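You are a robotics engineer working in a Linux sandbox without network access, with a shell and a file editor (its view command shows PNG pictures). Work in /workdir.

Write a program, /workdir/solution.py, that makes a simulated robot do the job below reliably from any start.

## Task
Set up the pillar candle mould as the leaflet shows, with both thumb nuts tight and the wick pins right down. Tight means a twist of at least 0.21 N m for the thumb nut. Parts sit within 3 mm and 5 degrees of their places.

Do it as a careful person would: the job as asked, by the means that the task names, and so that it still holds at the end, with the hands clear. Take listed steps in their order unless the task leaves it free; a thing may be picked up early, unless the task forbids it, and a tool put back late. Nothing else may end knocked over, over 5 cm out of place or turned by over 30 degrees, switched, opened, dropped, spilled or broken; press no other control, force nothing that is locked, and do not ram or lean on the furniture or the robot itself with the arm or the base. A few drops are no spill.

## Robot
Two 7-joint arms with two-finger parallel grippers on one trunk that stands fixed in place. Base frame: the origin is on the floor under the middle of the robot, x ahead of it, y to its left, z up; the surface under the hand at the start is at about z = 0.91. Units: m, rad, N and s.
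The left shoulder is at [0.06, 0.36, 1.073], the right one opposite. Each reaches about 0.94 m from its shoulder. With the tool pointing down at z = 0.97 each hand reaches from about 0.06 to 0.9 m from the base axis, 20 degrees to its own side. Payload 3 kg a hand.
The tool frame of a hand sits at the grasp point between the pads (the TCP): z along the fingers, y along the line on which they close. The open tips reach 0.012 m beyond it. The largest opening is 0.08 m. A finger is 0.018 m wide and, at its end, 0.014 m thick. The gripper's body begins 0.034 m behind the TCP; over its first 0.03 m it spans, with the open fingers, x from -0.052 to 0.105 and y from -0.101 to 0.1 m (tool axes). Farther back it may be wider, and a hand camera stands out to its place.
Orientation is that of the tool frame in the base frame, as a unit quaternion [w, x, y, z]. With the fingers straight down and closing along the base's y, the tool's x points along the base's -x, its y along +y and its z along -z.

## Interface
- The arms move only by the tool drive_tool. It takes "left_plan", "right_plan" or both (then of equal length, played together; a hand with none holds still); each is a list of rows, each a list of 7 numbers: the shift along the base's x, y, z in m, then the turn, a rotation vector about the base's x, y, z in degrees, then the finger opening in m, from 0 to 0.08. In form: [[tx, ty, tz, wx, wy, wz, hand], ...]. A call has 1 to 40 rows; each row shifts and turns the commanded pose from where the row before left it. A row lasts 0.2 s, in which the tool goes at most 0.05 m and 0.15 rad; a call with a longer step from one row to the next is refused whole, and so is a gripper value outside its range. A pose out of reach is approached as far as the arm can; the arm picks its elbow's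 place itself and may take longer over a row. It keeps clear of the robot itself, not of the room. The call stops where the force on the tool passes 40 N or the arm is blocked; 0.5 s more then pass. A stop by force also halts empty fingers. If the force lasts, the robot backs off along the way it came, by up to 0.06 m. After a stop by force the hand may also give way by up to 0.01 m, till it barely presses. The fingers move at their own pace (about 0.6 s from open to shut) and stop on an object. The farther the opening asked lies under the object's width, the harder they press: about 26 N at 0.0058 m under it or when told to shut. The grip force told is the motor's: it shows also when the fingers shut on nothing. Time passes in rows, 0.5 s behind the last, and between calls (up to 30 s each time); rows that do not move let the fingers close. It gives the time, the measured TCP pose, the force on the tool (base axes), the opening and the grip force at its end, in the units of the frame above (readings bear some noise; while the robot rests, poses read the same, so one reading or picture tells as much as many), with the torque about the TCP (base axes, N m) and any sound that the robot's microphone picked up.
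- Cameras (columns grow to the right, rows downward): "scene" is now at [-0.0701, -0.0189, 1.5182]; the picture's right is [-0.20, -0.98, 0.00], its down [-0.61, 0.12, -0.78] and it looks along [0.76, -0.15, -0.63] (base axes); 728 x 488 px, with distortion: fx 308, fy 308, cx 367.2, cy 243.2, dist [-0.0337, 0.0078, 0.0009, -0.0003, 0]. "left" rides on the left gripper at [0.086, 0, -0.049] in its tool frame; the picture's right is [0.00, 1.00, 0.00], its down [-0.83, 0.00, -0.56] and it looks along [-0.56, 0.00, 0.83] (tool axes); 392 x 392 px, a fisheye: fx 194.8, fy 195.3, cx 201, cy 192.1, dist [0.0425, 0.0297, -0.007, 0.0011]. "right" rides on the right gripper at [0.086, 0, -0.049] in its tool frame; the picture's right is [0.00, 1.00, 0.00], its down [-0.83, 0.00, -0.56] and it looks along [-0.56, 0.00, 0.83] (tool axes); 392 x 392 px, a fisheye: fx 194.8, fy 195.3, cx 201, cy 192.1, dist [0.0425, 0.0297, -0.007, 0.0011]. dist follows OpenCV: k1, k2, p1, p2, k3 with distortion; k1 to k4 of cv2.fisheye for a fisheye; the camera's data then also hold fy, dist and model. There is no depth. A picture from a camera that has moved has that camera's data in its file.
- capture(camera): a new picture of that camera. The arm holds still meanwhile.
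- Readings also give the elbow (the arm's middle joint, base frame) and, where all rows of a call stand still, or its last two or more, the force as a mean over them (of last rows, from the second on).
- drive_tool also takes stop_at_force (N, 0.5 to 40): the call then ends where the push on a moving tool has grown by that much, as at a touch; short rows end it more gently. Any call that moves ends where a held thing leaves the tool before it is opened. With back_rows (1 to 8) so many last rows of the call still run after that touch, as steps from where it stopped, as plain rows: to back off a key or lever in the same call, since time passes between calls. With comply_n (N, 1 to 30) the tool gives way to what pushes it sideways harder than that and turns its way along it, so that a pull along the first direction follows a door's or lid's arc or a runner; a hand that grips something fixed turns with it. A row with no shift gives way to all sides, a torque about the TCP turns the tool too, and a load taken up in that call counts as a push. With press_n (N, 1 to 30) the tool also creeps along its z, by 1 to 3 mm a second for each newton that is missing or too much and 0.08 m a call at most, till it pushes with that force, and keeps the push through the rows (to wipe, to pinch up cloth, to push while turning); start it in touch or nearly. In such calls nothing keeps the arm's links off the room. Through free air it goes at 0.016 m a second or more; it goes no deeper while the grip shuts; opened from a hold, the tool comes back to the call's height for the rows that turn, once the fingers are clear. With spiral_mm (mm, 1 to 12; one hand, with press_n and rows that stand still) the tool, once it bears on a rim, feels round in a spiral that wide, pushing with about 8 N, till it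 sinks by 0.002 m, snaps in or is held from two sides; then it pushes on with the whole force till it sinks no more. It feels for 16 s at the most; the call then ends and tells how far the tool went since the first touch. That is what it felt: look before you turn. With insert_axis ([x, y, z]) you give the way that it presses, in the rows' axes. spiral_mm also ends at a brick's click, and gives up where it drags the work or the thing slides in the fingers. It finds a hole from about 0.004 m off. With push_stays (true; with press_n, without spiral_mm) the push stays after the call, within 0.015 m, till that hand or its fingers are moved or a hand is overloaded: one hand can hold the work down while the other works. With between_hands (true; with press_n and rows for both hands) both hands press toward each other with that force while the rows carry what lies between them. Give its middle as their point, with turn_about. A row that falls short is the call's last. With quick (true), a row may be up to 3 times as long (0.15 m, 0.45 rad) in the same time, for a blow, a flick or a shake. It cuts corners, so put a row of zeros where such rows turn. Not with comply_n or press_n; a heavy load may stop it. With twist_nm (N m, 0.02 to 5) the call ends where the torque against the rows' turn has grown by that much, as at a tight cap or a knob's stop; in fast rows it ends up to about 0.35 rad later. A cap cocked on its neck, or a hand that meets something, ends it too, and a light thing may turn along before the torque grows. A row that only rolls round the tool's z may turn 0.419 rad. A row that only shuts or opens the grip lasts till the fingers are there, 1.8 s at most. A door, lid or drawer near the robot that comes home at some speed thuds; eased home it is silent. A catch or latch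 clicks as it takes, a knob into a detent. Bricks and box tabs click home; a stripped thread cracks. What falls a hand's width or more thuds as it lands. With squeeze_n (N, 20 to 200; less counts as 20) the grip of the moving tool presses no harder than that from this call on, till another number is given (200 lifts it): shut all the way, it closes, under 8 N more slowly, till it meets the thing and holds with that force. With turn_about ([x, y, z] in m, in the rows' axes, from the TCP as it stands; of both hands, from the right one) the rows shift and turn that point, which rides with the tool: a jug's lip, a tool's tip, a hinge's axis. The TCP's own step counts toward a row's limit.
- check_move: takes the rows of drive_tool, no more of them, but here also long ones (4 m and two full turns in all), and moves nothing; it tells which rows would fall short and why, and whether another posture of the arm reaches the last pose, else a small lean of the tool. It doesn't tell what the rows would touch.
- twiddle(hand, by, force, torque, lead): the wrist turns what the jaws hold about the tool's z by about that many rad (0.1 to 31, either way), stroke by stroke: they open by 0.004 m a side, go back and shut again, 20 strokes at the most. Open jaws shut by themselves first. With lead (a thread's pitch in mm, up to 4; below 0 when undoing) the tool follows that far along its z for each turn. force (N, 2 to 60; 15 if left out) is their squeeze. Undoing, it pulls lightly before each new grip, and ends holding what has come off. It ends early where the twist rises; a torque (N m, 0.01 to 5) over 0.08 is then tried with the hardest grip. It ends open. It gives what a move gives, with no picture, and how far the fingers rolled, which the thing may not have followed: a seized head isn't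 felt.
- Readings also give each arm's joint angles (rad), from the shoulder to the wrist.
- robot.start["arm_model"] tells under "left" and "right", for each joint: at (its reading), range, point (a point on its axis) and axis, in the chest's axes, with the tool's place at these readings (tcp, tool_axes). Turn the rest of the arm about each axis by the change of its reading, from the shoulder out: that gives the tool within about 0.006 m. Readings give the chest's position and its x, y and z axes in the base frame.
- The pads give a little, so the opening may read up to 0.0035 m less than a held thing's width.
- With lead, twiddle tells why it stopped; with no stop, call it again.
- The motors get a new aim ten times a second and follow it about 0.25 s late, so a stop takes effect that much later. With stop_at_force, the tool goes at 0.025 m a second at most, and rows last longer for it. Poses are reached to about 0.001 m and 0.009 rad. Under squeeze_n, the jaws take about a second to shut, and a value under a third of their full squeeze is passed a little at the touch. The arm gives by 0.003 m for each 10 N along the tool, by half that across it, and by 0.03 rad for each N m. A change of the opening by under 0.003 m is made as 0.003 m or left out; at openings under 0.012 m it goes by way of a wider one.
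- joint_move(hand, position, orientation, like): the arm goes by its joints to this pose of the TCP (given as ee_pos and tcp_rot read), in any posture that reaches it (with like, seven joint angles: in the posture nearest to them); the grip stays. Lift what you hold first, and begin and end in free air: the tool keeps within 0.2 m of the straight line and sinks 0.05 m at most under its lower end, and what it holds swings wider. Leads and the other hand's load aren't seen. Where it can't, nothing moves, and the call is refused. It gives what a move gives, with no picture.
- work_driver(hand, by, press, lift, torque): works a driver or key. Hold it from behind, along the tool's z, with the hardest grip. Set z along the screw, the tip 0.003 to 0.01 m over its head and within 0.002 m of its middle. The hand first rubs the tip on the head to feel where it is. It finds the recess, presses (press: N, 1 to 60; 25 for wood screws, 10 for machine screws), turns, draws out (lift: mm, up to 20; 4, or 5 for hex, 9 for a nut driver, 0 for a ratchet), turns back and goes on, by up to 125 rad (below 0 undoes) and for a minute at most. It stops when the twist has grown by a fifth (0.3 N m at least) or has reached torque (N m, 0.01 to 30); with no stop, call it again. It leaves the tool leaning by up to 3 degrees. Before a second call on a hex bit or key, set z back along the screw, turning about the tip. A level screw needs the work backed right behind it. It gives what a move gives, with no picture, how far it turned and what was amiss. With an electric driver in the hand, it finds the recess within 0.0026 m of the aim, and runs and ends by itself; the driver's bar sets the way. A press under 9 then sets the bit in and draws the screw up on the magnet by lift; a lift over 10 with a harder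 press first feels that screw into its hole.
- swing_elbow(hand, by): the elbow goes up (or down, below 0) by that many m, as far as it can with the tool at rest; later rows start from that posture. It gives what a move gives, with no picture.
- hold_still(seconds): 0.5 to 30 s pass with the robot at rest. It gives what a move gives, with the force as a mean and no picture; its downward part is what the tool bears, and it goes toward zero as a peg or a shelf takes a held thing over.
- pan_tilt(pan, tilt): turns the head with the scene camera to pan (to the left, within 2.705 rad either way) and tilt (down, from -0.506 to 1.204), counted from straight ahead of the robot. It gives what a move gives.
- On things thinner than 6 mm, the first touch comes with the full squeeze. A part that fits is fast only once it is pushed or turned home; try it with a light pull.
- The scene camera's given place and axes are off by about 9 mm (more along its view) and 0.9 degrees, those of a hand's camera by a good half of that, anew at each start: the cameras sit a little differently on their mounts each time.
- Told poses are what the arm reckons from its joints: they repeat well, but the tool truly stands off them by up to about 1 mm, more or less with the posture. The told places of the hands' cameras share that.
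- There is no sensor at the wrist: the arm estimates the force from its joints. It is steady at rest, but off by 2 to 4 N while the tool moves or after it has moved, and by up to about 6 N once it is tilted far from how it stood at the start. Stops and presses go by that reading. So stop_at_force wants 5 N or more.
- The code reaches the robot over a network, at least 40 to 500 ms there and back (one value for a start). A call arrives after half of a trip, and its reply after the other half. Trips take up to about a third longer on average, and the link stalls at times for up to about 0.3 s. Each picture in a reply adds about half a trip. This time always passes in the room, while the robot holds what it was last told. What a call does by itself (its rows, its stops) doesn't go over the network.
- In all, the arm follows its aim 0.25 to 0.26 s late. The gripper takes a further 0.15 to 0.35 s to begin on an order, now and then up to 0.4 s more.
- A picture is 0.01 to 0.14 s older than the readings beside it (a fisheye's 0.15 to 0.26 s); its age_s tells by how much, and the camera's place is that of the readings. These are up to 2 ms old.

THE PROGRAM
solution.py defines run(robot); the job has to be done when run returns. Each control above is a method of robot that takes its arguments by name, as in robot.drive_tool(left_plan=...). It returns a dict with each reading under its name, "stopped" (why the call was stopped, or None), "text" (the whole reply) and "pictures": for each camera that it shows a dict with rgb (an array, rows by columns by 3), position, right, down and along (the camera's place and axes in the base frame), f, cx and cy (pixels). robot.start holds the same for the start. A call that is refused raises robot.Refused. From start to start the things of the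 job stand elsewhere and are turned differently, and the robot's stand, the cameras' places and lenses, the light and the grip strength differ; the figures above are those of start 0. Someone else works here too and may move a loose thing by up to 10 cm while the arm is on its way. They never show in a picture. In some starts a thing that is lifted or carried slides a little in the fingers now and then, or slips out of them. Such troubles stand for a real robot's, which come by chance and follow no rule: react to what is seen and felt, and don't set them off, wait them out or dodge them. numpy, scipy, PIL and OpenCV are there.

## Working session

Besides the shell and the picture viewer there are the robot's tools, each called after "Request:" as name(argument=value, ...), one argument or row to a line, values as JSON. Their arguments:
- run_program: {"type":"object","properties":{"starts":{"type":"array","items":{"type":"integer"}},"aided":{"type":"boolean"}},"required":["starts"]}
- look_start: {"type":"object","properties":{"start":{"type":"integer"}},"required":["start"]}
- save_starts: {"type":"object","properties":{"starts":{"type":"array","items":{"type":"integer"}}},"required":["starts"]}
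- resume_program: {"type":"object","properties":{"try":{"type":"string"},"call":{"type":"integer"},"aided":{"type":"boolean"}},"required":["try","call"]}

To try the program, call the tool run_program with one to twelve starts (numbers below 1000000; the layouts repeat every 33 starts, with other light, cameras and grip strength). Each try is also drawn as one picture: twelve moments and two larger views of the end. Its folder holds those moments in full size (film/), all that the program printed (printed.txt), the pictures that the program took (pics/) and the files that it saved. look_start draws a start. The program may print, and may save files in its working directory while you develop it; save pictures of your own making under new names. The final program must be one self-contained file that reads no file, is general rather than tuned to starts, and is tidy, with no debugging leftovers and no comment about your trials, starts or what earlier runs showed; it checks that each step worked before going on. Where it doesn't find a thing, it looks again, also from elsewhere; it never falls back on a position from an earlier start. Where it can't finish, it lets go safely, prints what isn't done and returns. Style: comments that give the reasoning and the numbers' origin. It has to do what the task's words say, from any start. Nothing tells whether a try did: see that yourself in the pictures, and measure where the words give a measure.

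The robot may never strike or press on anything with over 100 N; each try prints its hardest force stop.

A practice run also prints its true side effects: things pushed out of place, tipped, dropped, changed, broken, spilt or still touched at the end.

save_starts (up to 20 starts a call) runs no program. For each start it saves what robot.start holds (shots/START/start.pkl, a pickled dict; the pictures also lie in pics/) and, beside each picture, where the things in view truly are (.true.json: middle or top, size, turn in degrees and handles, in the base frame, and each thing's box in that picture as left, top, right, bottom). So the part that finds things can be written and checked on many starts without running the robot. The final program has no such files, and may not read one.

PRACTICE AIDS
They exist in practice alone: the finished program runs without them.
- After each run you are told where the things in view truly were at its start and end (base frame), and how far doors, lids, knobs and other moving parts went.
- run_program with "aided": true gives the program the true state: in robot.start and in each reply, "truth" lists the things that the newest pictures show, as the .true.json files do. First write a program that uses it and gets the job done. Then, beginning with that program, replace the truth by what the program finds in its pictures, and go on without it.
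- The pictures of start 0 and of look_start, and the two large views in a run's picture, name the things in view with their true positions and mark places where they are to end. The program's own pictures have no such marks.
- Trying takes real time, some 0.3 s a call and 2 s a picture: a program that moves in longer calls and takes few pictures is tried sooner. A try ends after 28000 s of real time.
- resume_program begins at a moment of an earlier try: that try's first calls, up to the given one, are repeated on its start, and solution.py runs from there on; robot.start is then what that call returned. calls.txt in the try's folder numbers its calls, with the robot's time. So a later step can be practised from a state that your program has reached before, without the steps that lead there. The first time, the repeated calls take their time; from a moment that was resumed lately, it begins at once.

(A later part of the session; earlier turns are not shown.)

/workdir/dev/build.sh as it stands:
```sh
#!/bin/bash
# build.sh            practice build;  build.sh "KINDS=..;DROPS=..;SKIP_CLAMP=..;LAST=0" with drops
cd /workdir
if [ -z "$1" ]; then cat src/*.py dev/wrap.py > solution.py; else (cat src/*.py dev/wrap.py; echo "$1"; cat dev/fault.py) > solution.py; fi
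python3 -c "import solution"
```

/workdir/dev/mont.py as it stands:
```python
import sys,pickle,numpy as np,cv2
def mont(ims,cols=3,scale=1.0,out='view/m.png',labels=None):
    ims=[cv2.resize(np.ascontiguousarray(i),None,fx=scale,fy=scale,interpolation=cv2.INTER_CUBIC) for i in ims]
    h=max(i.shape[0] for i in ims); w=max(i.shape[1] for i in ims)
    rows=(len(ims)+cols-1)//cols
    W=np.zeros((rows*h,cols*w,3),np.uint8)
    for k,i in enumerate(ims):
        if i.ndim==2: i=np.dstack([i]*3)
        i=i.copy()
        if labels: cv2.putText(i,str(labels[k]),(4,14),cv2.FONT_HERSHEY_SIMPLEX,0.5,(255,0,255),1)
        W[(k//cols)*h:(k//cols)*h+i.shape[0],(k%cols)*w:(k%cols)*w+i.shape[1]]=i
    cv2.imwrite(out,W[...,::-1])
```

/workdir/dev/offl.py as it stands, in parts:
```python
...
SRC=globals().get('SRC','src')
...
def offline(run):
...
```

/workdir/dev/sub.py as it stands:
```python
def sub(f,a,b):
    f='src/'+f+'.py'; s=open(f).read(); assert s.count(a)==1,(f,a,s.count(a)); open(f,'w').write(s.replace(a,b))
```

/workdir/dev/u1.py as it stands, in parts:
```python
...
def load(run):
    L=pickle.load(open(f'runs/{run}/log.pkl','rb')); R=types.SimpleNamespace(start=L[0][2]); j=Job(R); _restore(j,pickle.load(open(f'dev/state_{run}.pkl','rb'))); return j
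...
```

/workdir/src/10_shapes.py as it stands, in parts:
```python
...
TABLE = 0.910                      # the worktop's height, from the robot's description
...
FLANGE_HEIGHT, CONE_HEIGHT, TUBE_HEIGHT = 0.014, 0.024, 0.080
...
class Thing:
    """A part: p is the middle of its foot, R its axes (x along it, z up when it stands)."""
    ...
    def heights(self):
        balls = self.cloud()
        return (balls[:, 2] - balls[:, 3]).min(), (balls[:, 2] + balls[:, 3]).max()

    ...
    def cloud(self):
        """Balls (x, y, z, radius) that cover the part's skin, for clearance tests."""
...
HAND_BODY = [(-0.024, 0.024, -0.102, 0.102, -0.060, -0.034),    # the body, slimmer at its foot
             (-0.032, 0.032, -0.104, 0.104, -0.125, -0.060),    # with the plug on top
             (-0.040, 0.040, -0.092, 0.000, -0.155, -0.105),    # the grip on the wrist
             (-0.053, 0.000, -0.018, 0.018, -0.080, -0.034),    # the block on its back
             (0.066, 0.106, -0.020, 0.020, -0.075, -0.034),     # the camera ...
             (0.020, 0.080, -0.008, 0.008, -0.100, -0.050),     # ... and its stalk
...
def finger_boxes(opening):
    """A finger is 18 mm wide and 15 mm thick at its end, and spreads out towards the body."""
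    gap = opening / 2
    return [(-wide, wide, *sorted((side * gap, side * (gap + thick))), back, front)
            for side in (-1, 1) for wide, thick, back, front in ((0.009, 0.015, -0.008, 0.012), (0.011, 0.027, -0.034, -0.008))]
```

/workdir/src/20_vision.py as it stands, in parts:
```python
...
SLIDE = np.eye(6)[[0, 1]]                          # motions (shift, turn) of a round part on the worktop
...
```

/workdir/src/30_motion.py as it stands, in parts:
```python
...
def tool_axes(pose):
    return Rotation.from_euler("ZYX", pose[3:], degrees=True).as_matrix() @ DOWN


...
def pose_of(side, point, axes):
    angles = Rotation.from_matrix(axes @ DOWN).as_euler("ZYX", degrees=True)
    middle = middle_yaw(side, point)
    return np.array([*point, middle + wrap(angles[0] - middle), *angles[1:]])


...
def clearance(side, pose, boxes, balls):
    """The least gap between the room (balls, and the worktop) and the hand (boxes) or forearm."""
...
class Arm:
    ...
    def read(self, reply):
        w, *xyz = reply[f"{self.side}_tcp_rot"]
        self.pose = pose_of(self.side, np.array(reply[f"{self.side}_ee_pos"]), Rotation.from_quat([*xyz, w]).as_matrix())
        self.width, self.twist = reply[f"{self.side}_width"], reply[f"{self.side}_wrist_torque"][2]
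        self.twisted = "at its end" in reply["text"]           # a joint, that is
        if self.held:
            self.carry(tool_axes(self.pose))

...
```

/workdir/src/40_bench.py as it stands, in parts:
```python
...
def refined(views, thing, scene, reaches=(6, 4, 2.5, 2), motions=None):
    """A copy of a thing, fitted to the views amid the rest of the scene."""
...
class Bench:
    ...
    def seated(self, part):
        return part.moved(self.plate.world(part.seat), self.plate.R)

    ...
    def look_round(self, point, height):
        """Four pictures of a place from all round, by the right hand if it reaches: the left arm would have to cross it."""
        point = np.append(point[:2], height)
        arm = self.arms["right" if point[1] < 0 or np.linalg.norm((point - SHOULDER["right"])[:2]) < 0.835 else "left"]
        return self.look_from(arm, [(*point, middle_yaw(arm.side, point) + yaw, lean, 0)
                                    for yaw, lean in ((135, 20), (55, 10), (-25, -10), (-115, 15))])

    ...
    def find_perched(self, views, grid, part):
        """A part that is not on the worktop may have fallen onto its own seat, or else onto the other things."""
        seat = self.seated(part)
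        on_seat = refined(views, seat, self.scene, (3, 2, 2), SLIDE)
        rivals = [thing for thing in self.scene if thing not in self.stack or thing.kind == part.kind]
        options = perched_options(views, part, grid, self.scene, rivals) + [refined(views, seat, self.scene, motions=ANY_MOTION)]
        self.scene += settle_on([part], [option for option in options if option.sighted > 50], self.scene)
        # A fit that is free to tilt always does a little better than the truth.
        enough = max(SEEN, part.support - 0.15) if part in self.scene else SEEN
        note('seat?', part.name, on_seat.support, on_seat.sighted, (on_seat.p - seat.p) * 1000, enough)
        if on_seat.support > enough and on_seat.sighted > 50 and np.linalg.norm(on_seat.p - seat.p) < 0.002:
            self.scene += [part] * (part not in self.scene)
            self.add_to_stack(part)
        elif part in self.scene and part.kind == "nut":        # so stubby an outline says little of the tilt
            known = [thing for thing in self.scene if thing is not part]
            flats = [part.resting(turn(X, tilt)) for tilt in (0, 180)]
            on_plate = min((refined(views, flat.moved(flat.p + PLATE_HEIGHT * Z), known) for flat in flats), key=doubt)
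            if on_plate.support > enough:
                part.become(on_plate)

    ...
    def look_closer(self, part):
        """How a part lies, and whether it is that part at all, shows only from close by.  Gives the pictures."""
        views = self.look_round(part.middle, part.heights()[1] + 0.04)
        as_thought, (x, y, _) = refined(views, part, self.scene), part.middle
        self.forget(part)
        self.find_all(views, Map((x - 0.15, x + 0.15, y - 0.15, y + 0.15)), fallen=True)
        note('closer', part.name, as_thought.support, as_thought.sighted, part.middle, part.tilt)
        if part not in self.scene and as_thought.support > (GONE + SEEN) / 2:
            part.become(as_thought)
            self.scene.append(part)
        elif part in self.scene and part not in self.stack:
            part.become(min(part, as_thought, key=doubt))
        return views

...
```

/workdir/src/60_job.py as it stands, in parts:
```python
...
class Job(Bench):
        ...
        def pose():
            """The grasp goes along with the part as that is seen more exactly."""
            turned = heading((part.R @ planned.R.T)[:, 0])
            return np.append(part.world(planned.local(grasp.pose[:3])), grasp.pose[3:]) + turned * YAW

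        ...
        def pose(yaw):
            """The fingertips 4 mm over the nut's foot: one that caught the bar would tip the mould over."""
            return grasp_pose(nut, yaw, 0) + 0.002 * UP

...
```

Request:
run_program(
  starts=[1,5,8,12],
  aided=true,
)

```text
start 1: the program ran to its end; ended at 1365 s after 805 calls; force stops 1, the hardest at 40 N; side effects: none; picture: runs/055_start1/film.png
truly, at the start (base frame, m): mould plate middle [0.754, -0.173, 0.978], turned 100.0 degrees; red silicone cone middle [0.638, -0.242, 0.922], turned -32.0 degrees; narrow mould tube middle [0.594, -0.034, 0.95], turned 119.0 degrees; yellow silicone cone middle [0.801, 0.036, 0.922], turned 37.0 degrees; medium mould tube middle [0.812, 0.119, 0.95], turned -114.0 degrees; blue silicone cone middle [0.688, 0.069, 0.922], turned 96.0 degrees; wide mould tube middle [0.633, -0.144, 0.95], turned 161.0 degrees; clamp bar middle [0.525, -0.21, 0.916], turned -98.0 degrees; wick pin middle [0.763, -0.364, 0.977], turned 2.0 degrees; wick pin middle [0.765, -0.413, 0.977], turned 2.0 degrees; wick pin middle [0.766, -0.456, 0.977], turned 2.0 degrees; thumb nut middle [0.693, -0.38, 0.917], turned -26.0 degrees; thumb nut middle [0.543, -0.4, 0.917], turned -101.0 degrees; pin holder middle [0.765, -0.412, 0.932], turned -88.0 degrees
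truly, at the end (base frame, m): mould plate middle [0.747, -0.176, 0.978], turned 100.0 degrees; red silicone cone middle [0.757, -0.238, 0.934], turned -29.0 degrees; narrow mould tube middle [0.757, -0.239, 0.976], turned 102.0 degrees; yellow silicone cone middle [0.746, -0.176, 0.934], turned -86.0 degrees; medium mould tube middle [0.745, -0.176, 0.976], turned -37.0 degrees; blue silicone cone middle [0.736, -0.113, 0.934], turned -83.0 degrees; wide mould tube middle [0.608, -0.262, 0.95], turned -166.0 degrees; clamp bar middle [0.746, -0.176, 1.022], turned -81.0 degrees; wick pin middle [0.746, -0.176, 0.987], turned 100.0 degrees; wick pin middle [0.756, -0.239, 0.988], turned -81.0 degrees; wick pin middle [0.736, -0.113, 0.987], turned -92.0 degrees; thumb nut middle [0.729, -0.071, 1.035], turned -107.0 degrees; thumb nut middle [0.764, -0.28, 1.036], turned 49.0 degrees
truly, parts that move: sink unit cupboard door turns from 0 (shut) to 94 (open) degrees: 0 at the start, 0 to 0 on the way, 0 at the end
Trying again: the narrow cone slipped out of the fingers.
Trying again: the narrow cone is not where it was.
Trying again: the hand did not get where it was sent.
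The nuts hold 0.47 and 0.41 N m.
Trying again: the pin slipped out of the fingers.
Trying again: the hand did not get where it was sent.
The mould is set up.

start 5: the program ran to its end; ended at 1066 s after 665 calls; force stops 0; side effects: none; picture: runs/055_start5/film.png
truly, at the start (base frame, m): mould plate middle [0.691, -0.153, 0.978], turned 90.0 degrees; red silicone cone middle [0.762, 0.054, 0.922], turned -12.0 degrees; narrow mould tube middle [0.598, 0.104, 0.95], turned -140.0 degrees; yellow silicone cone middle [0.841, 0.078, 0.922], turned 81.0 degrees; medium mould tube middle [0.784, -0.101, 0.95], turned 65.0 degrees; blue silicone cone middle [0.578, 0.012, 0.922], turned 64.0 degrees; wide mould tube middle [0.737, 0.129, 0.95], turned -85.0 degrees; clamp bar middle [0.531, -0.192, 0.916], turned -83.0 degrees; wick pin middle [0.701, -0.391, 0.977], turned -17.0 degrees; wick pin middle [0.687, -0.439, 0.977], turned -17.0 degrees; wick pin middle [0.674, -0.479, 0.977], turned -17.0 degrees; thumb nut middle [0.668, -0.321, 0.917], turned 32.0 degrees; thumb nut middle [0.561, -0.466, 0.917], turned -111.0 degrees; pin holder middle [0.687, -0.437, 0.932], turned -107.0 degrees
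truly, at the end (base frame, m): mould plate middle [0.693, -0.154, 0.978], turned 89.0 degrees; red silicone cone middle [0.692, -0.217, 0.934], turned -130.0 degrees; narrow mould tube middle [0.692, -0.217, 0.976], turned -170.0 degrees; yellow silicone cone middle [0.694, -0.153, 0.934], turned 77.0 degrees; medium mould tube middle [0.694, -0.153, 0.976], turned -5.0 degrees; blue silicone cone middle [0.695, -0.09, 0.934], turned 86.0 degrees; wide mould tube middle [0.695, -0.089, 0.976], turned 13.0 degrees; clamp bar middle [0.694, -0.154, 1.022], turned -91.0 degrees; wick pin middle [0.692, -0.218, 0.987], turned 88.0 degrees; wick pin middle [0.695, -0.09, 0.987], turned 89.0 degrees; wick pin middle [0.693, -0.154, 0.987], turned 89.0 degrees; thumb nut middle [0.696, -0.048, 1.035], turned 29.0 degrees; thumb nut middle [0.69, -0.26, 1.035], turned -137.0 degrees; pin holder middle [0.688, -0.435, 0.932], turned -107.0 degrees
truly, parts that move: sink unit cupboard door turns from 0 (shut) to 94 (open) degrees: 0 at the start, 0 to 0 on the way, 0 at the end
The nuts hold 0.33 and 0.34 N m.
The mould is set up.

start 8: the program ran to its end; ended at 1030 s after 637 calls; force stops 0; side effects: none; picture: runs/055_start8/film.png
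truly, at the start (base frame, m): mould plate middle [0.699, -0.174, 0.978], turned 136.0 degrees; red silicone cone middle [0.633, 0.086, 0.922], turned -154.0 degrees; narrow mould tube middle [0.74, 0.0, 0.95], turned 98.0 degrees; yellow silicone cone middle [0.744, 0.115, 0.922], turned 45.0 degrees; medium mould tube middle [0.946, 0.124, 0.95], turned 165.0 degrees; blue silicone cone middle [0.657, -0.01, 0.922], turned -5.0 degrees; wide mould tube middle [0.543, 0.088, 0.95], turned 33.0 degrees; clamp bar middle [0.535, -0.155, 0.916], turned -85.0 degrees; wick pin middle [0.755, -0.36, 0.977], turned -32.0 degrees; wick pin middle [0.729, -0.402, 0.977], turned -31.0 degrees; wick pin middle [0.707, -0.439, 0.977], turned -31.0 degrees; thumb nut middle [0.6, -0.353, 0.917], turned 22.0 degrees; thumb nut middle [0.531, -0.432, 0.917], turned -96.0 degrees; pin holder middle [0.73, -0.401, 0.932], turned -121.0 degrees
truly, at the end (base frame, m): mould plate middle [0.699, -0.175, 0.978], turned 135.0 degrees; red silicone cone middle [0.744, -0.221, 0.934], turned -97.0 degrees; narrow mould tube middle [0.745, -0.221, 0.976], turned 53.0 degrees; yellow silicone cone middle [0.699, -0.176, 0.934], turned -15.0 degrees; medium mould tube middle [0.699, -0.176, 0.976], turned 39.0 degrees; blue silicone cone middle [0.654, -0.13, 0.934], turned -150.0 degrees; wide mould tube middle [0.654, -0.13, 0.976], turned -62.0 degrees; clamp bar middle [0.7, -0.176, 1.022], turned -45.0 degrees; wick pin middle [0.699, -0.176, 0.987], turned 135.0 degrees; wick pin middle [0.654, -0.13, 0.987], turned 135.0 degrees; wick pin middle [0.745, -0.221, 0.987], turned 135.0 degrees; thumb nut middle [0.774, -0.25, 1.035], turned 8.0 degrees; thumb nut middle [0.624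, -0.1, 1.035], turned -65.0 degrees
truly, parts that move: sink unit cupboard door turns from 0 (shut) to 94 (open) degrees: 0 at the start, 0 to 0 on the way, 0 at the end
The nuts hold 0.41 and 0.36 N m.
The mould is set up.

start 12: the program ran to its end; ended at 996 s after 589 calls; force stops 0; side effects: none; picture: runs/055_start12/film.png
truly, at the start (base frame, m): mould plate middle [0.749, -0.144, 0.978], turned 90.0 degrees; red silicone cone middle [0.646, -0.075, 0.922], turned 172.0 degrees; narrow mould tube middle [0.774, 0.032, 0.95], turned 76.0 degrees; yellow silicone cone middle [0.642, -0.164, 0.922], turned -48.0 degrees; medium mould tube middle [0.498, 0.027, 0.95], turned 28.0 degrees; blue silicone cone middle [0.601, 0.038, 0.922], turned -115.0 degrees; wide mould tube middle [0.669, 0.138, 0.95], turned 31.0 degrees; clamp bar middle [0.556, -0.182, 0.916], turned -86.0 degrees; wick pin middle [0.69, -0.383, 0.977], turned 20.0 degrees; wick pin middle [0.707, -0.429, 0.977], turned 20.0 degrees; wick pin middle [0.721, -0.469, 0.977], turned 20.0 degrees; thumb nut middle [0.627, -0.244, 0.917], turned -21.0 degrees; thumb nut middle [0.658, -0.54, 0.917], turned 157.0 degrees; pin holder middle [0.706, -0.428, 0.932], turned -70.0 degrees
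truly, at the end (base frame, m): mould plate middle [0.748, -0.145, 0.978], turned 90.0 degrees; red silicone cone middle [0.747, -0.208, 0.934], turned 171.0 degrees; narrow mould tube middle [0.747, -0.208, 0.976], turned -80.0 degrees; yellow silicone cone middle [0.748, -0.145, 0.934], turned -41.0 degrees; medium mould tube middle [0.748, -0.145, 0.976], turned 4.0 degrees; blue silicone cone middle [0.748, -0.08, 0.934], turned 126.0 degrees; wide mould tube middle [0.748, -0.08, 0.976], turned 154.0 degrees; clamp bar middle [0.748, -0.145, 1.022], turned -90.0 degrees; wick pin middle [0.748, -0.145, 0.987], turned -90.0 degrees; wick pin middle [0.748, -0.209, 0.987], turned 89.0 degrees; wick pin middle [0.748, -0.081, 0.987], turned -90.0 degrees; thumb nut middle [0.747, -0.25, 1.035], turned -22.0 degrees; thumb nut middle [0.748, -0.039, 1.035], turned -149.0 degrees
truly, parts that move: sink unit cupboard door turns from 0 (shut) to 94 (open) degrees: 0 at the start, 0 to 0 on the way, 0 at the end
The nuts hold 0.50 and 0.38 N m.
The mould is set up.
```

```bash
cd /workdir && cp bak/final_054.py solution.py; grep -n -E "MISHAP|FERRY|seat\?|gone|closer|PLACED|stop |identify wide|identify .* tube|find stack" runs/055_start1/notes.txt | grep -v "pushed\|touch\|push " | cut -c1-190 | head -70
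```

```text
3:  32.9 #19 identify wide cone 1.00/297t0* 0.00/0t0 0.00/0t0 0.00/0t0
8:  32.9 #19 identify narrow tube 0.91/396t0* 0.71/526t0* 0.70/383t0* 0.57/267t0 0.52/522t0 0.51/247t0
15:  79.5 #40 stop stopped in row 7 (right hand): the held thing left the tool; 
16:  79.5 #40 MISHAP the narrow cone slipped out of the fingers
17:  96.7 #48 find stack 0.8964 [-0.0509,0.034,0.] 0.03888
20: 127.3 #60 closer narrow cone 1 283 [0.6116,-0.2212,0.9174] 0
23: 136.7 #66 MISHAP the narrow cone is not where it was
24: 160.1 #75 find stack 0.9328 [-0.0303,0.0589,0.] -0.0911
25: 160.1 #75 gone wide tube 0.03065 261
27: 160.1 #75 identify wide tube 0.48/33t90 0.32/41t90 0.29/41t90 0.05/255t0
28: 160.1 #75 identify wide tube 0.42/53t69 0.40/55t74 0.39/59t106 0.39/57t88
29: 160.1 #75 seat? wide tube 0.06742 267 [-1.4892,0.9922,0.] 0.5
30: 175.5 #77 stop stopped in row 2 (right hand): the force on the tool passed  
31: 175.5 #77 MISHAP the hand did not get where it was sent
32: 191.4 #86 find stack 0.8671 [0.0367,0.0808,0.] 0.003519
33: 191.4 #86 gone nut 0.2121 33
36: 191.4 #86 seat? nut 0 51 [0.,0.,0.] 0.5
37: 191.4 #86 identify wide tube 0.43/30t90 0.34/41t90 0.29/41t90 0.03/232t0
38: 191.4 #86 identify wide tube 0.38/56t75 0.37/54t98 0.37/51t90 0.35/54t150
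39: 191.4 #86 seat? wide tube 0.05986 284 [-0.3719,0.0834,0.] 0.5
40: 223.3 #100 find stack 0.8565 [-0.0243,-0.1755,0.] 0.03655
42: 223.3 #100 identify wide tube 0.22/150t90 0.20/161t0 0.16/214t90 0.11/167t90
43: 223.3 #100 identify wide tube 0.19/180t131 0.19/163t125 0.14/585t8 0.17/168t125
44: 223.3 #100 seat? wide tube 0.07571 634 [3.0781,2.5266,0.] 0.5
46: 260.8 #111 identify wide tube 0.79/216t90* 0.26/202t0 0.09/172t90 0.12/65t0
47: 260.8 #111 closer nut 0.876 242 [0.5434,-0.3995,0.9195] 0
57: 303.4 #138 PLACED narrow cone 0.1159 0.7551 49
67: 346.8 #164 PLACED medium cone 0.8803 0.7692 52
77: 390.0 #191 PLACED wide cone 0.05338 0.8 55
87: 431.4 #218 PLACED narrow tube 0.3947 0.8571 126
88: 431.4 #218 FERRY medium tube left [0.8124,0.1195,0.9804,-170.7224,10.,0.] 0.01 to [0.64,0.064,0.91] 0 -72.04
93: 469.2 #237 stop stopped in row 4 (left hand): the force on the tool changed  
103: 511.9 #264 stop stopped in row 6 (right hand): the force on the tool changed 
108: 526.5 #276 PLACED medium tube 0.6771 0.6769 130
109: 526.5 #276 FERRY wide tube right [0.5512,-0.2453,0.9379,90.5851,45.,0.] 0.01 to [0.608,-0.256,0.99] 180 55.75
113: 557.8 #292 stop stopped in row 7 (right hand): the force on the tool changed 
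114: 559.0 #293 stop stopped in row 3 (right hand): the force on the tool changed 
116: 582.4 #304 find stack 0.9357 [0.7447,-0.2152,0.] -0.5782
117: 582.4 #304 identify wide tube 0.77/292t0* 0.00/27t0 0.00/20t0 0.00/0t0
118: 611.7 #316 identify wide tube 0.60/396t0 0.18/420t0 0.10/359t90 0.09/231t90
119: 611.7 #316 identify wide tube 0.57/58t46 0.51/118t18 0.45/65t78 0.44/66t101
120: 611.7 #316 seat? wide tube 0.5342 146 [-1.5236,-0.0816,0.] 0.5
121: 611.7 #316 closer wide tube 0.6035 396 [0.7432,-0.1102,0.976] 0
124: 629.1 #323 stop stopped in row 3 (right hand): the force on the tool changed 
133: 663.2 #347 PLACED bar 1.22 0.9244 119
141: 696.4 #370 stop stopped in row 5 (right hand): the force on the tool changed 
146: 711.1 #382 PLACED nut 0.7819 0.9508 61
154: 743.3 #404 stop stopped in row 6 (right hand): the force on the tool changed 
159: 758.2 #416 PLACED nut 1.061 1 65
238:1176.3 #699 PLACED pin -0.2075 0.7895 38
248:1220.8 #726 PLACED pin -0.2277 0.8158 38
253:1235.2 #736 stop stopped in row 4 (right hand): the held thing left the tool; 
254:1235.2 #736 MISHAP the pin slipped out of the fingers
255:1250.3 #745 find stack 0.8322 [0.4214,-0.0029,0.] 0.28
258:1276.3 #756 closer pin 0.9085 153 [0.7639,-0.4611,1.026] 0
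259:1280.0 #758 stop None REACH
260:1286.9 #760 MISHAP the hand did not get where it was sent
261:1305.4 #768 find stack 0.8552 [-0.8468,-1.1082,0.] 0.1496
269:1338.4 #790 stop stopped in row 8 (right hand): the force on the tool changed 
274:1360.1 #804 PLACED pin -0.5831 1 28
```

```bash
cd /workdir && export OMP_NUM_THREADS=1; sed -n 18,24p runs/055_start1/notes.txt | cut -c1-170; python3 - <<'EOF'
import pickle, numpy as np
log = pickle.load(open('runs/055_start1/log.pkl', 'rb'))
for i in range(46, 82):
    name, kw, o = log[i]
    if name == 'capture':
        T = {t['name']: t for t in o.get('truth', [])}
        print(i, '   cap', {k[:9]: np.round(v.get('middle', v.get('top')), 3).tolist() for k, v in T.items() if k.startswith(('wide mould', 'red'))})
        continue
    print(i, name[:5], len(kw.get('right_plan', [])), np.round(o['right_ee_pos'], 3), np.round(o['right_joint angles'], 1), np.round(o['right_force']), (o['stopped'] or '')[:90], [l[:100] for l in o['text'].split('\n') if 'out of reach' in l or 'sound' in l or 'thud' in l])
EOF
```

```text
  96.7 #48 identify narrow cone 1.00/154t0* 0.60/161t180 0.33/193t90 0.29/198t90
 127.3 #60 identify narrow cone 1.00/283t0* 1.00/283t0 0.35/278t180 0.23/344t90
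 127.3 #60 closer narrow cone 1 283 [0.6116,-0.2212,0.9174] 0
 133.1 #63 sight narrow cone [0.4377,-0.473] 0.5181 83
 136.7 #66 sight narrow cone [0.,0.] 0 94
 136.7 #66 MISHAP the narrow cone is not where it was
 160.1 #75 find stack 0.9328 [-0.0303,0.0589,0.] -0.0911Traceback (most recent call last):
  File "<stdin>", line 7, in <module>
    return _wrapfunc(a, 'round', decimals=decimals, out=out)
    return _wrapit(obj, method, *args, **kwds)
    result = getattr(arr, method)(*args, **kwds)
TypeError: unsupported operand type(s) for *: 'NoneType' and 'float'
```

```bash
cd /workdir && export OMP_NUM_THREADS=1; python3 - <<'EOF'
import pickle, numpy as np
exec(open('dev/mont.py').read())
log = pickle.load(open('runs/055_start1/log.pkl', 'rb'))
ims=[];lab=[]
for i in range(58, 82):
    name, kw, o = log[i]
    if name == 'capture':
        T = {t['name']: t for t in o.get('truth', [])}
        print(i, '   cap', {k[:9]: [x for kk, x in v.items() if kk.startswith(('middle', 'top'))] for k, v in T.items() if k.startswith(('wide mould', 'red'))})
        if i in (60,63,66,69,71,75): ims.append(o['pictures']['right']['rgb']); lab.append(i)
        continue
    print(i, name[:5], len(kw.get('right_plan', [])), np.round(o['right_ee_pos'], 3), np.round(o['right_joint angles'], 1), np.round(o['right_force']), (o['stopped'] or '')[:90], [l[:100] for l in o['text'].split('\n') if 'out of reach' in l or 'sound' in l or 'thud' in l])
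mont(ims,3,0.9,labels=lab)
print(np.round(log[77][1]['right_plan'][:4],3))
EOF
```

```text
58 drive 6 [ 0.611 -0.222  1.084] [ 0.  -0.   0.2  2.1  0.1  0.9 -0.4] [-0. -1.  1.]  []
59 drive 21 [ 0.612 -0.222  1.004] [0.  0.2 0.1 2.  0.2 1.1 1. ] [-1. -1. -0.]  []
60    cap {'red silic': [], 'wide moul': []}
61 drive 5 [ 0.612 -0.222  1.085] [0.  0.1 0.1 1.9 0.2 1.3 1.1] [-2. -0.  0.]  []
62 drive 10 [ 0.612 -0.221  0.964] [-0.   0.2  0.2  2.1  0.2  0.9  1.2] [-0. -0.  1.]  []
63    cap {'red silic': [], 'wide moul': []}
64 drive 1 [ 0.612 -0.221  0.965] [-0.   0.2  0.2  2.1  0.1  0.9  1.2] [-0. -0.  2.]  []
65 drive 9 [ 0.612 -0.221  0.93 ] [0.  0.3 0.2 2.1 0.1 0.8 1.2] [-0. -1.  2.]  []
66    cap {'red silic': [], 'wide moul': []}
67 drive 8 [ 0.613 -0.222  1.085] [-0.   0.1  0.2  1.9  0.2  1.2  1.2] [-3. -0.  1.]  []
68 drive 39 [ 0.612 -0.222  1.131] [ 0.1 -0.1  0.2  2.2  0.   0.7 -3.2] [-2.  1.  0.]  []
69    cap {'red silic': [], 'wide moul': []}
70 drive 15 [ 0.612 -0.221  1.13 ] [ 0.   0.   0.3  1.9 -0.2  1.2 -1.6] [-0. -0.  0.]  []
71    cap {'red silic': [], 'wide moul': []}
72 drive 16 [ 0.612 -0.22   1.13 ] [-0.  -0.1  0.2  2.   0.1  1.  -0.4] [ 1. -1. -0.]  []
73    cap {'red silic': [], 'wide moul': []}
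74 drive 17 [ 0.612 -0.222  1.129] [-0.   0.1  0.2  1.8  0.2  1.4  1.1] [-0.  1.  0.]  []
75    cap {'red silic': [], 'wide moul': []}
76 drive 40 [ 0.613 -0.222  1.003] [-0.1  0.   0.3  2.4  0.   0.4 -3.2] [-1. -3. 13.]  []
77 drive 3 [ 0.615 -0.221  0.999] [-0.1  0.   0.3  2.4  0.1  0.4 -3.2] [-0. -0. -1.] stopped in row 2 (right hand): the force on the tool passed its limit at 40 N (the reading []
78 drive 5 [ 0.614 -0.222  1.088] [-0.1 -0.1  0.3  2.3  0.1  0.6 -3.2] [-1. -0.  0.]  []
79 drive 6 [ 0.615 -0.222  1.13 ] [-0.1 -0.1  0.3  2.2  0.1  0.7 -3.2] [-0.  0. -1.]  []
80    cap {'red silic': [], 'wide moul': []}
81 drive 15 [ 0.615 -0.222  1.13 ] [-0.1  0.   0.4  1.9 -0.2  1.2 -1.6] [-1. -1. -1.]  []
[[ 0.     0.    -0.022  0.     0.     0.     0.08 ]
 [ 0.     0.     0.     0.     0.     0.     0.08 ]
 [ 0.     0.     0.     0.     0.     0.     0.08 ]]
```

View /workdir/view/m.png

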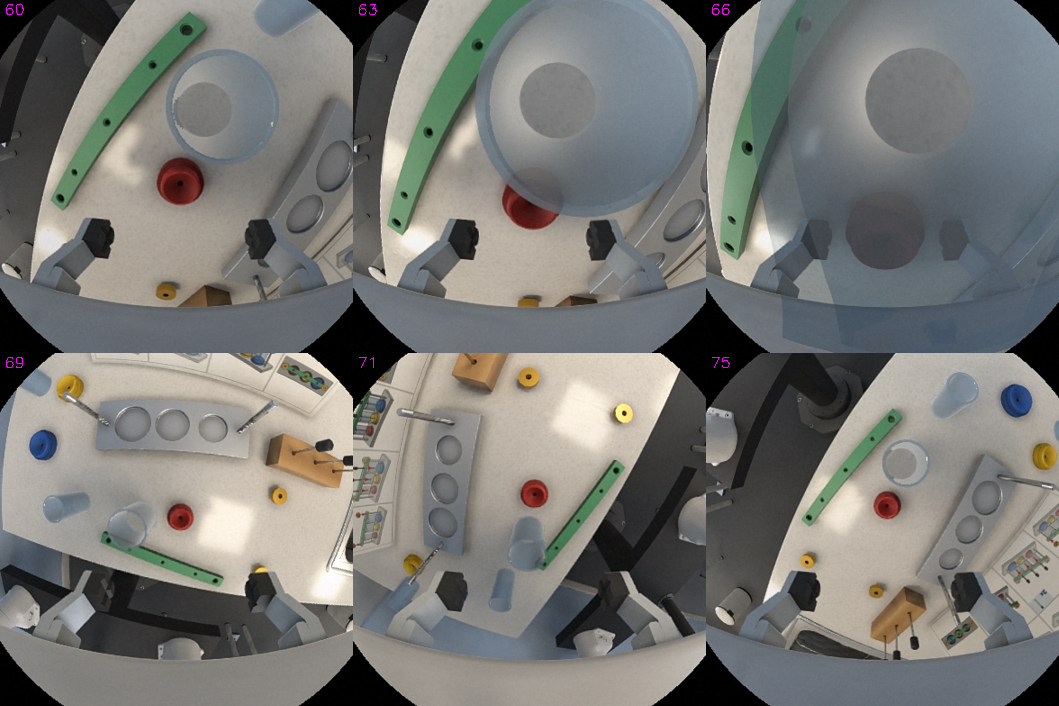

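```bash
cd /workdir && export OMP_NUM_THREADS=1; grep mounts runs/055_start1/notes.txt; cat > /tmp/d.py <<'EOF'
exec(open('dev/offl.py').read())
log = pickle.load(open('runs/055_start1/log.pkl', 'rb'))
for i in (19,27,29,32,38,42,44,46,48,51,54,57,60,63,69,75,80):
    name,kw,o=log[i]
    if name!='capture': continue
    t=[t for t in o['truth'] if t['name'].startswith('wide mould')]
    print(i,[v for k,v in t[0].items() if k not in('name','box','size')][:2] if t else None,end='; ')
o=log[65][2]; w,*xyz=o['right_tcp_rot']; pose=pose_of('right',np.array(o['right_ee_pos']),Rotation.from_quat([*xyz,w]).as_matrix()); print(pose)
for xy in ((0.633,-0.144),):
    T=Thing('tube','wide',(*xy,TABLE)); print(clearance('right',pose,HAND_BODY+finger_boxes(0.066),T.cloud()), (T.p+0.08*Z-pose[:3])@tool_axes(pose))
EOF
python3 /tmp/d.py
```

```text
  57.7 #27 mounts [0.003,-0.0063,-0.0025,0.0029,-0.0066,0.0052] [0.0019,0.0054,0.0018,-0.0076,-0.0045,-0.0015]
19 [[0.633, -0.144, 0.95], 161.0]; 27 [[0.633, -0.144, 0.95], 161.0]; 29 [[0.633, -0.144, 0.95], 161.0]; 32 [[0.633, -0.144, 0.95], 161.0]; 38 [[0.633, -0.144, 0.95], 161.0]; 42 [[0.633, -0.144, 0.95], 161.0]; 44 [[0.633, -0.144, 0.95], 161.0]; 46 [[0.633, -0.144, 0.95], 161.0]; 48 [[0.633, -0.144, 0.95], 161.0]; 51 [[0.633, -0.144, 0.95], 161.0]; 54 [[0.633, -0.144, 0.95], 161.0]; 57 [[0.633, -0.144, 0.95], 161.0]; 60 [[0.593, -0.154, 0.95], 159.0]; 63 [[0.593, -0.154, 0.95], 159.0]; 69 [[0.593, -0.154, 0.95], 159.0]; 75 [[0.593, -0.154, 0.95], 159.0]; 80 [[0.596, -0.155, 1.078], 162.0]; [  0.612  -0.221   0.93  -61.065   9.822  -0.064]
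0.00771493270726625 [ 0.067  0.056 -0.049]
```

```bash
cd /workdir && export OMP_NUM_THREADS=1; grep -n "TUBE_\w* *[,=]" src/10_shapes.py | head; python3 - <<'EOF'
exec(open('dev/sub.py').read())
sub('40_bench', '''        seat = self.seated(part)
        on_seat = refined(views, seat, self.scene, (3, 2, 2), SLIDE)
''', '''        seat = self.seated(part)
        was_over_seat = np.linalg.norm((part.p - seat.p)[:2]) < 0.05           # else a likeness there is its neighbours'
        on_seat = refined(views, seat, self.scene, (3, 2, 2), SLIDE)
''')
sub('40_bench', '''        if on_seat.support > enough and on_seat.sighted > 50 and np.linalg.norm(on_seat.p - seat.p) < 0.002:''',
'''        if was_over_seat and on_seat.support > enough and on_seat.sighted > 50 and np.linalg.norm(on_seat.p - seat.p) < 0.002:''')
sub('40_bench', '''        views = self.look_round(part.middle, part.heights()[1] + 0.04)
''', '''        unseen = TABLE + TUBE_HEIGHT * any(tube not in self.scene for tube in self.tubes)      # a lost tube may stand anywhere
        views = self.look_round(part.middle, max(part.heights()[1], unseen) + 0.04)
''')
EOF
cat > /tmp/e.py <<'EOF'
import sys; SRC=sys.argv[1]
exec(open('dev/offl.py').read()); out={}
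for st in list(range(282,298))+[20,255,301,264,277]:
    d=sorted(glob.glob(f'runs/*_start{st}'),key=lambda d:-len(glob.glob(d+'/pics/*.png')))[0]; N=[]
    note=lambda *a: N.append(a)
    j=offline(d[5:]); out[st]=({t.name+str(k):(t.p,t.support) for k,t in enumerate([j.plate]+j.order)},[a[1:] for a in N if a[0]=='identify'])
pickle.dump(out,open('/tmp/e_'+SRC[-3:]+'.pkl','wb'))
EOF
python3 /tmp/e.py src & python3 /tmp/e.py bak/src_054; wait; python3 - <<'EOF'
import pickle, numpy as np
A, B = (pickle.load(open(f'/tmp/e_{k}.pkl', 'rb')) for k in ('src', '054'))
for st in A:
    dp = max(np.linalg.norm(A[st][0][k][0] - B[st][0][k][0]) for k in A[st][0]); ds = [A[st][0][k][1] - B[st][0][k][1] for k in A[st][0]]
    f = lambda N: [float(x.split('/')[0]) for n, s in N for x in s.split() if '*' not in x]
    a, b = f(A[st][1]), f(B[st][1])
    print(st, f'{dp*1000:.2f}mm true +{max(ds):.3f} false +{max(np.subtract(a, b)):.2f}', end=' | ')
EOF
```

```text
21:TUBE_RADIUS = dict(zip(SIZES, (0.0210, 0.0245, 0.0280)))
26:FLANGE_HEIGHT, CONE_HEIGHT, TUBE_HEIGHT = 0.014, 0.024, 0.080
34:TUBE_SEAT = CONE_SEAT + FLANGE_HEIGHT
282 0.00mm true +0.000 false +0.01 | 283 0.00mm true +0.000 false +0.00 | 284 0.00mm true +0.021 false +0.01 | 285 0.00mm true +0.007 false +0.02 | 286 0.00mm true +0.002 false +0.01 | 287 0.00mm true +0.007 false +0.01 | 288 0.00mm true +0.000 false +0.00 | 289 0.00mm true +0.000 false +0.01 | 290 0.00mm true +0.000 false +0.00 | 291 0.00mm true +0.000 false +0.00 | 292 0.00mm true +0.000 false +0.01 | 293 0.00mm true +0.001 false +0.01 | 294 0.00mm true +0.000 false +0.01 | 295 0.00mm true +0.002 false +0.01 | 296 0.00mm true +0.002 false +0.01 | 297 0.00mm true +0.002 false +0.01 | 20 0.00mm true +0.009 false +0.02 | 255 0.00mm true +0.001 false +0.02 | 301 0.00mm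 true +0.008 false +0.01 | 264 0.00mm true +0.017 false +0.05 | 277 0.00mm true +0.016 false +0.02 | 
```

```bash
cd /workdir && export OMP_NUM_THREADS=1; dev/build.sh "KINDS=('cone','tube','nut','bar');DROPS=3;SKIP_CLAMP=1;LAST=0"
```

```text
(no output)
```

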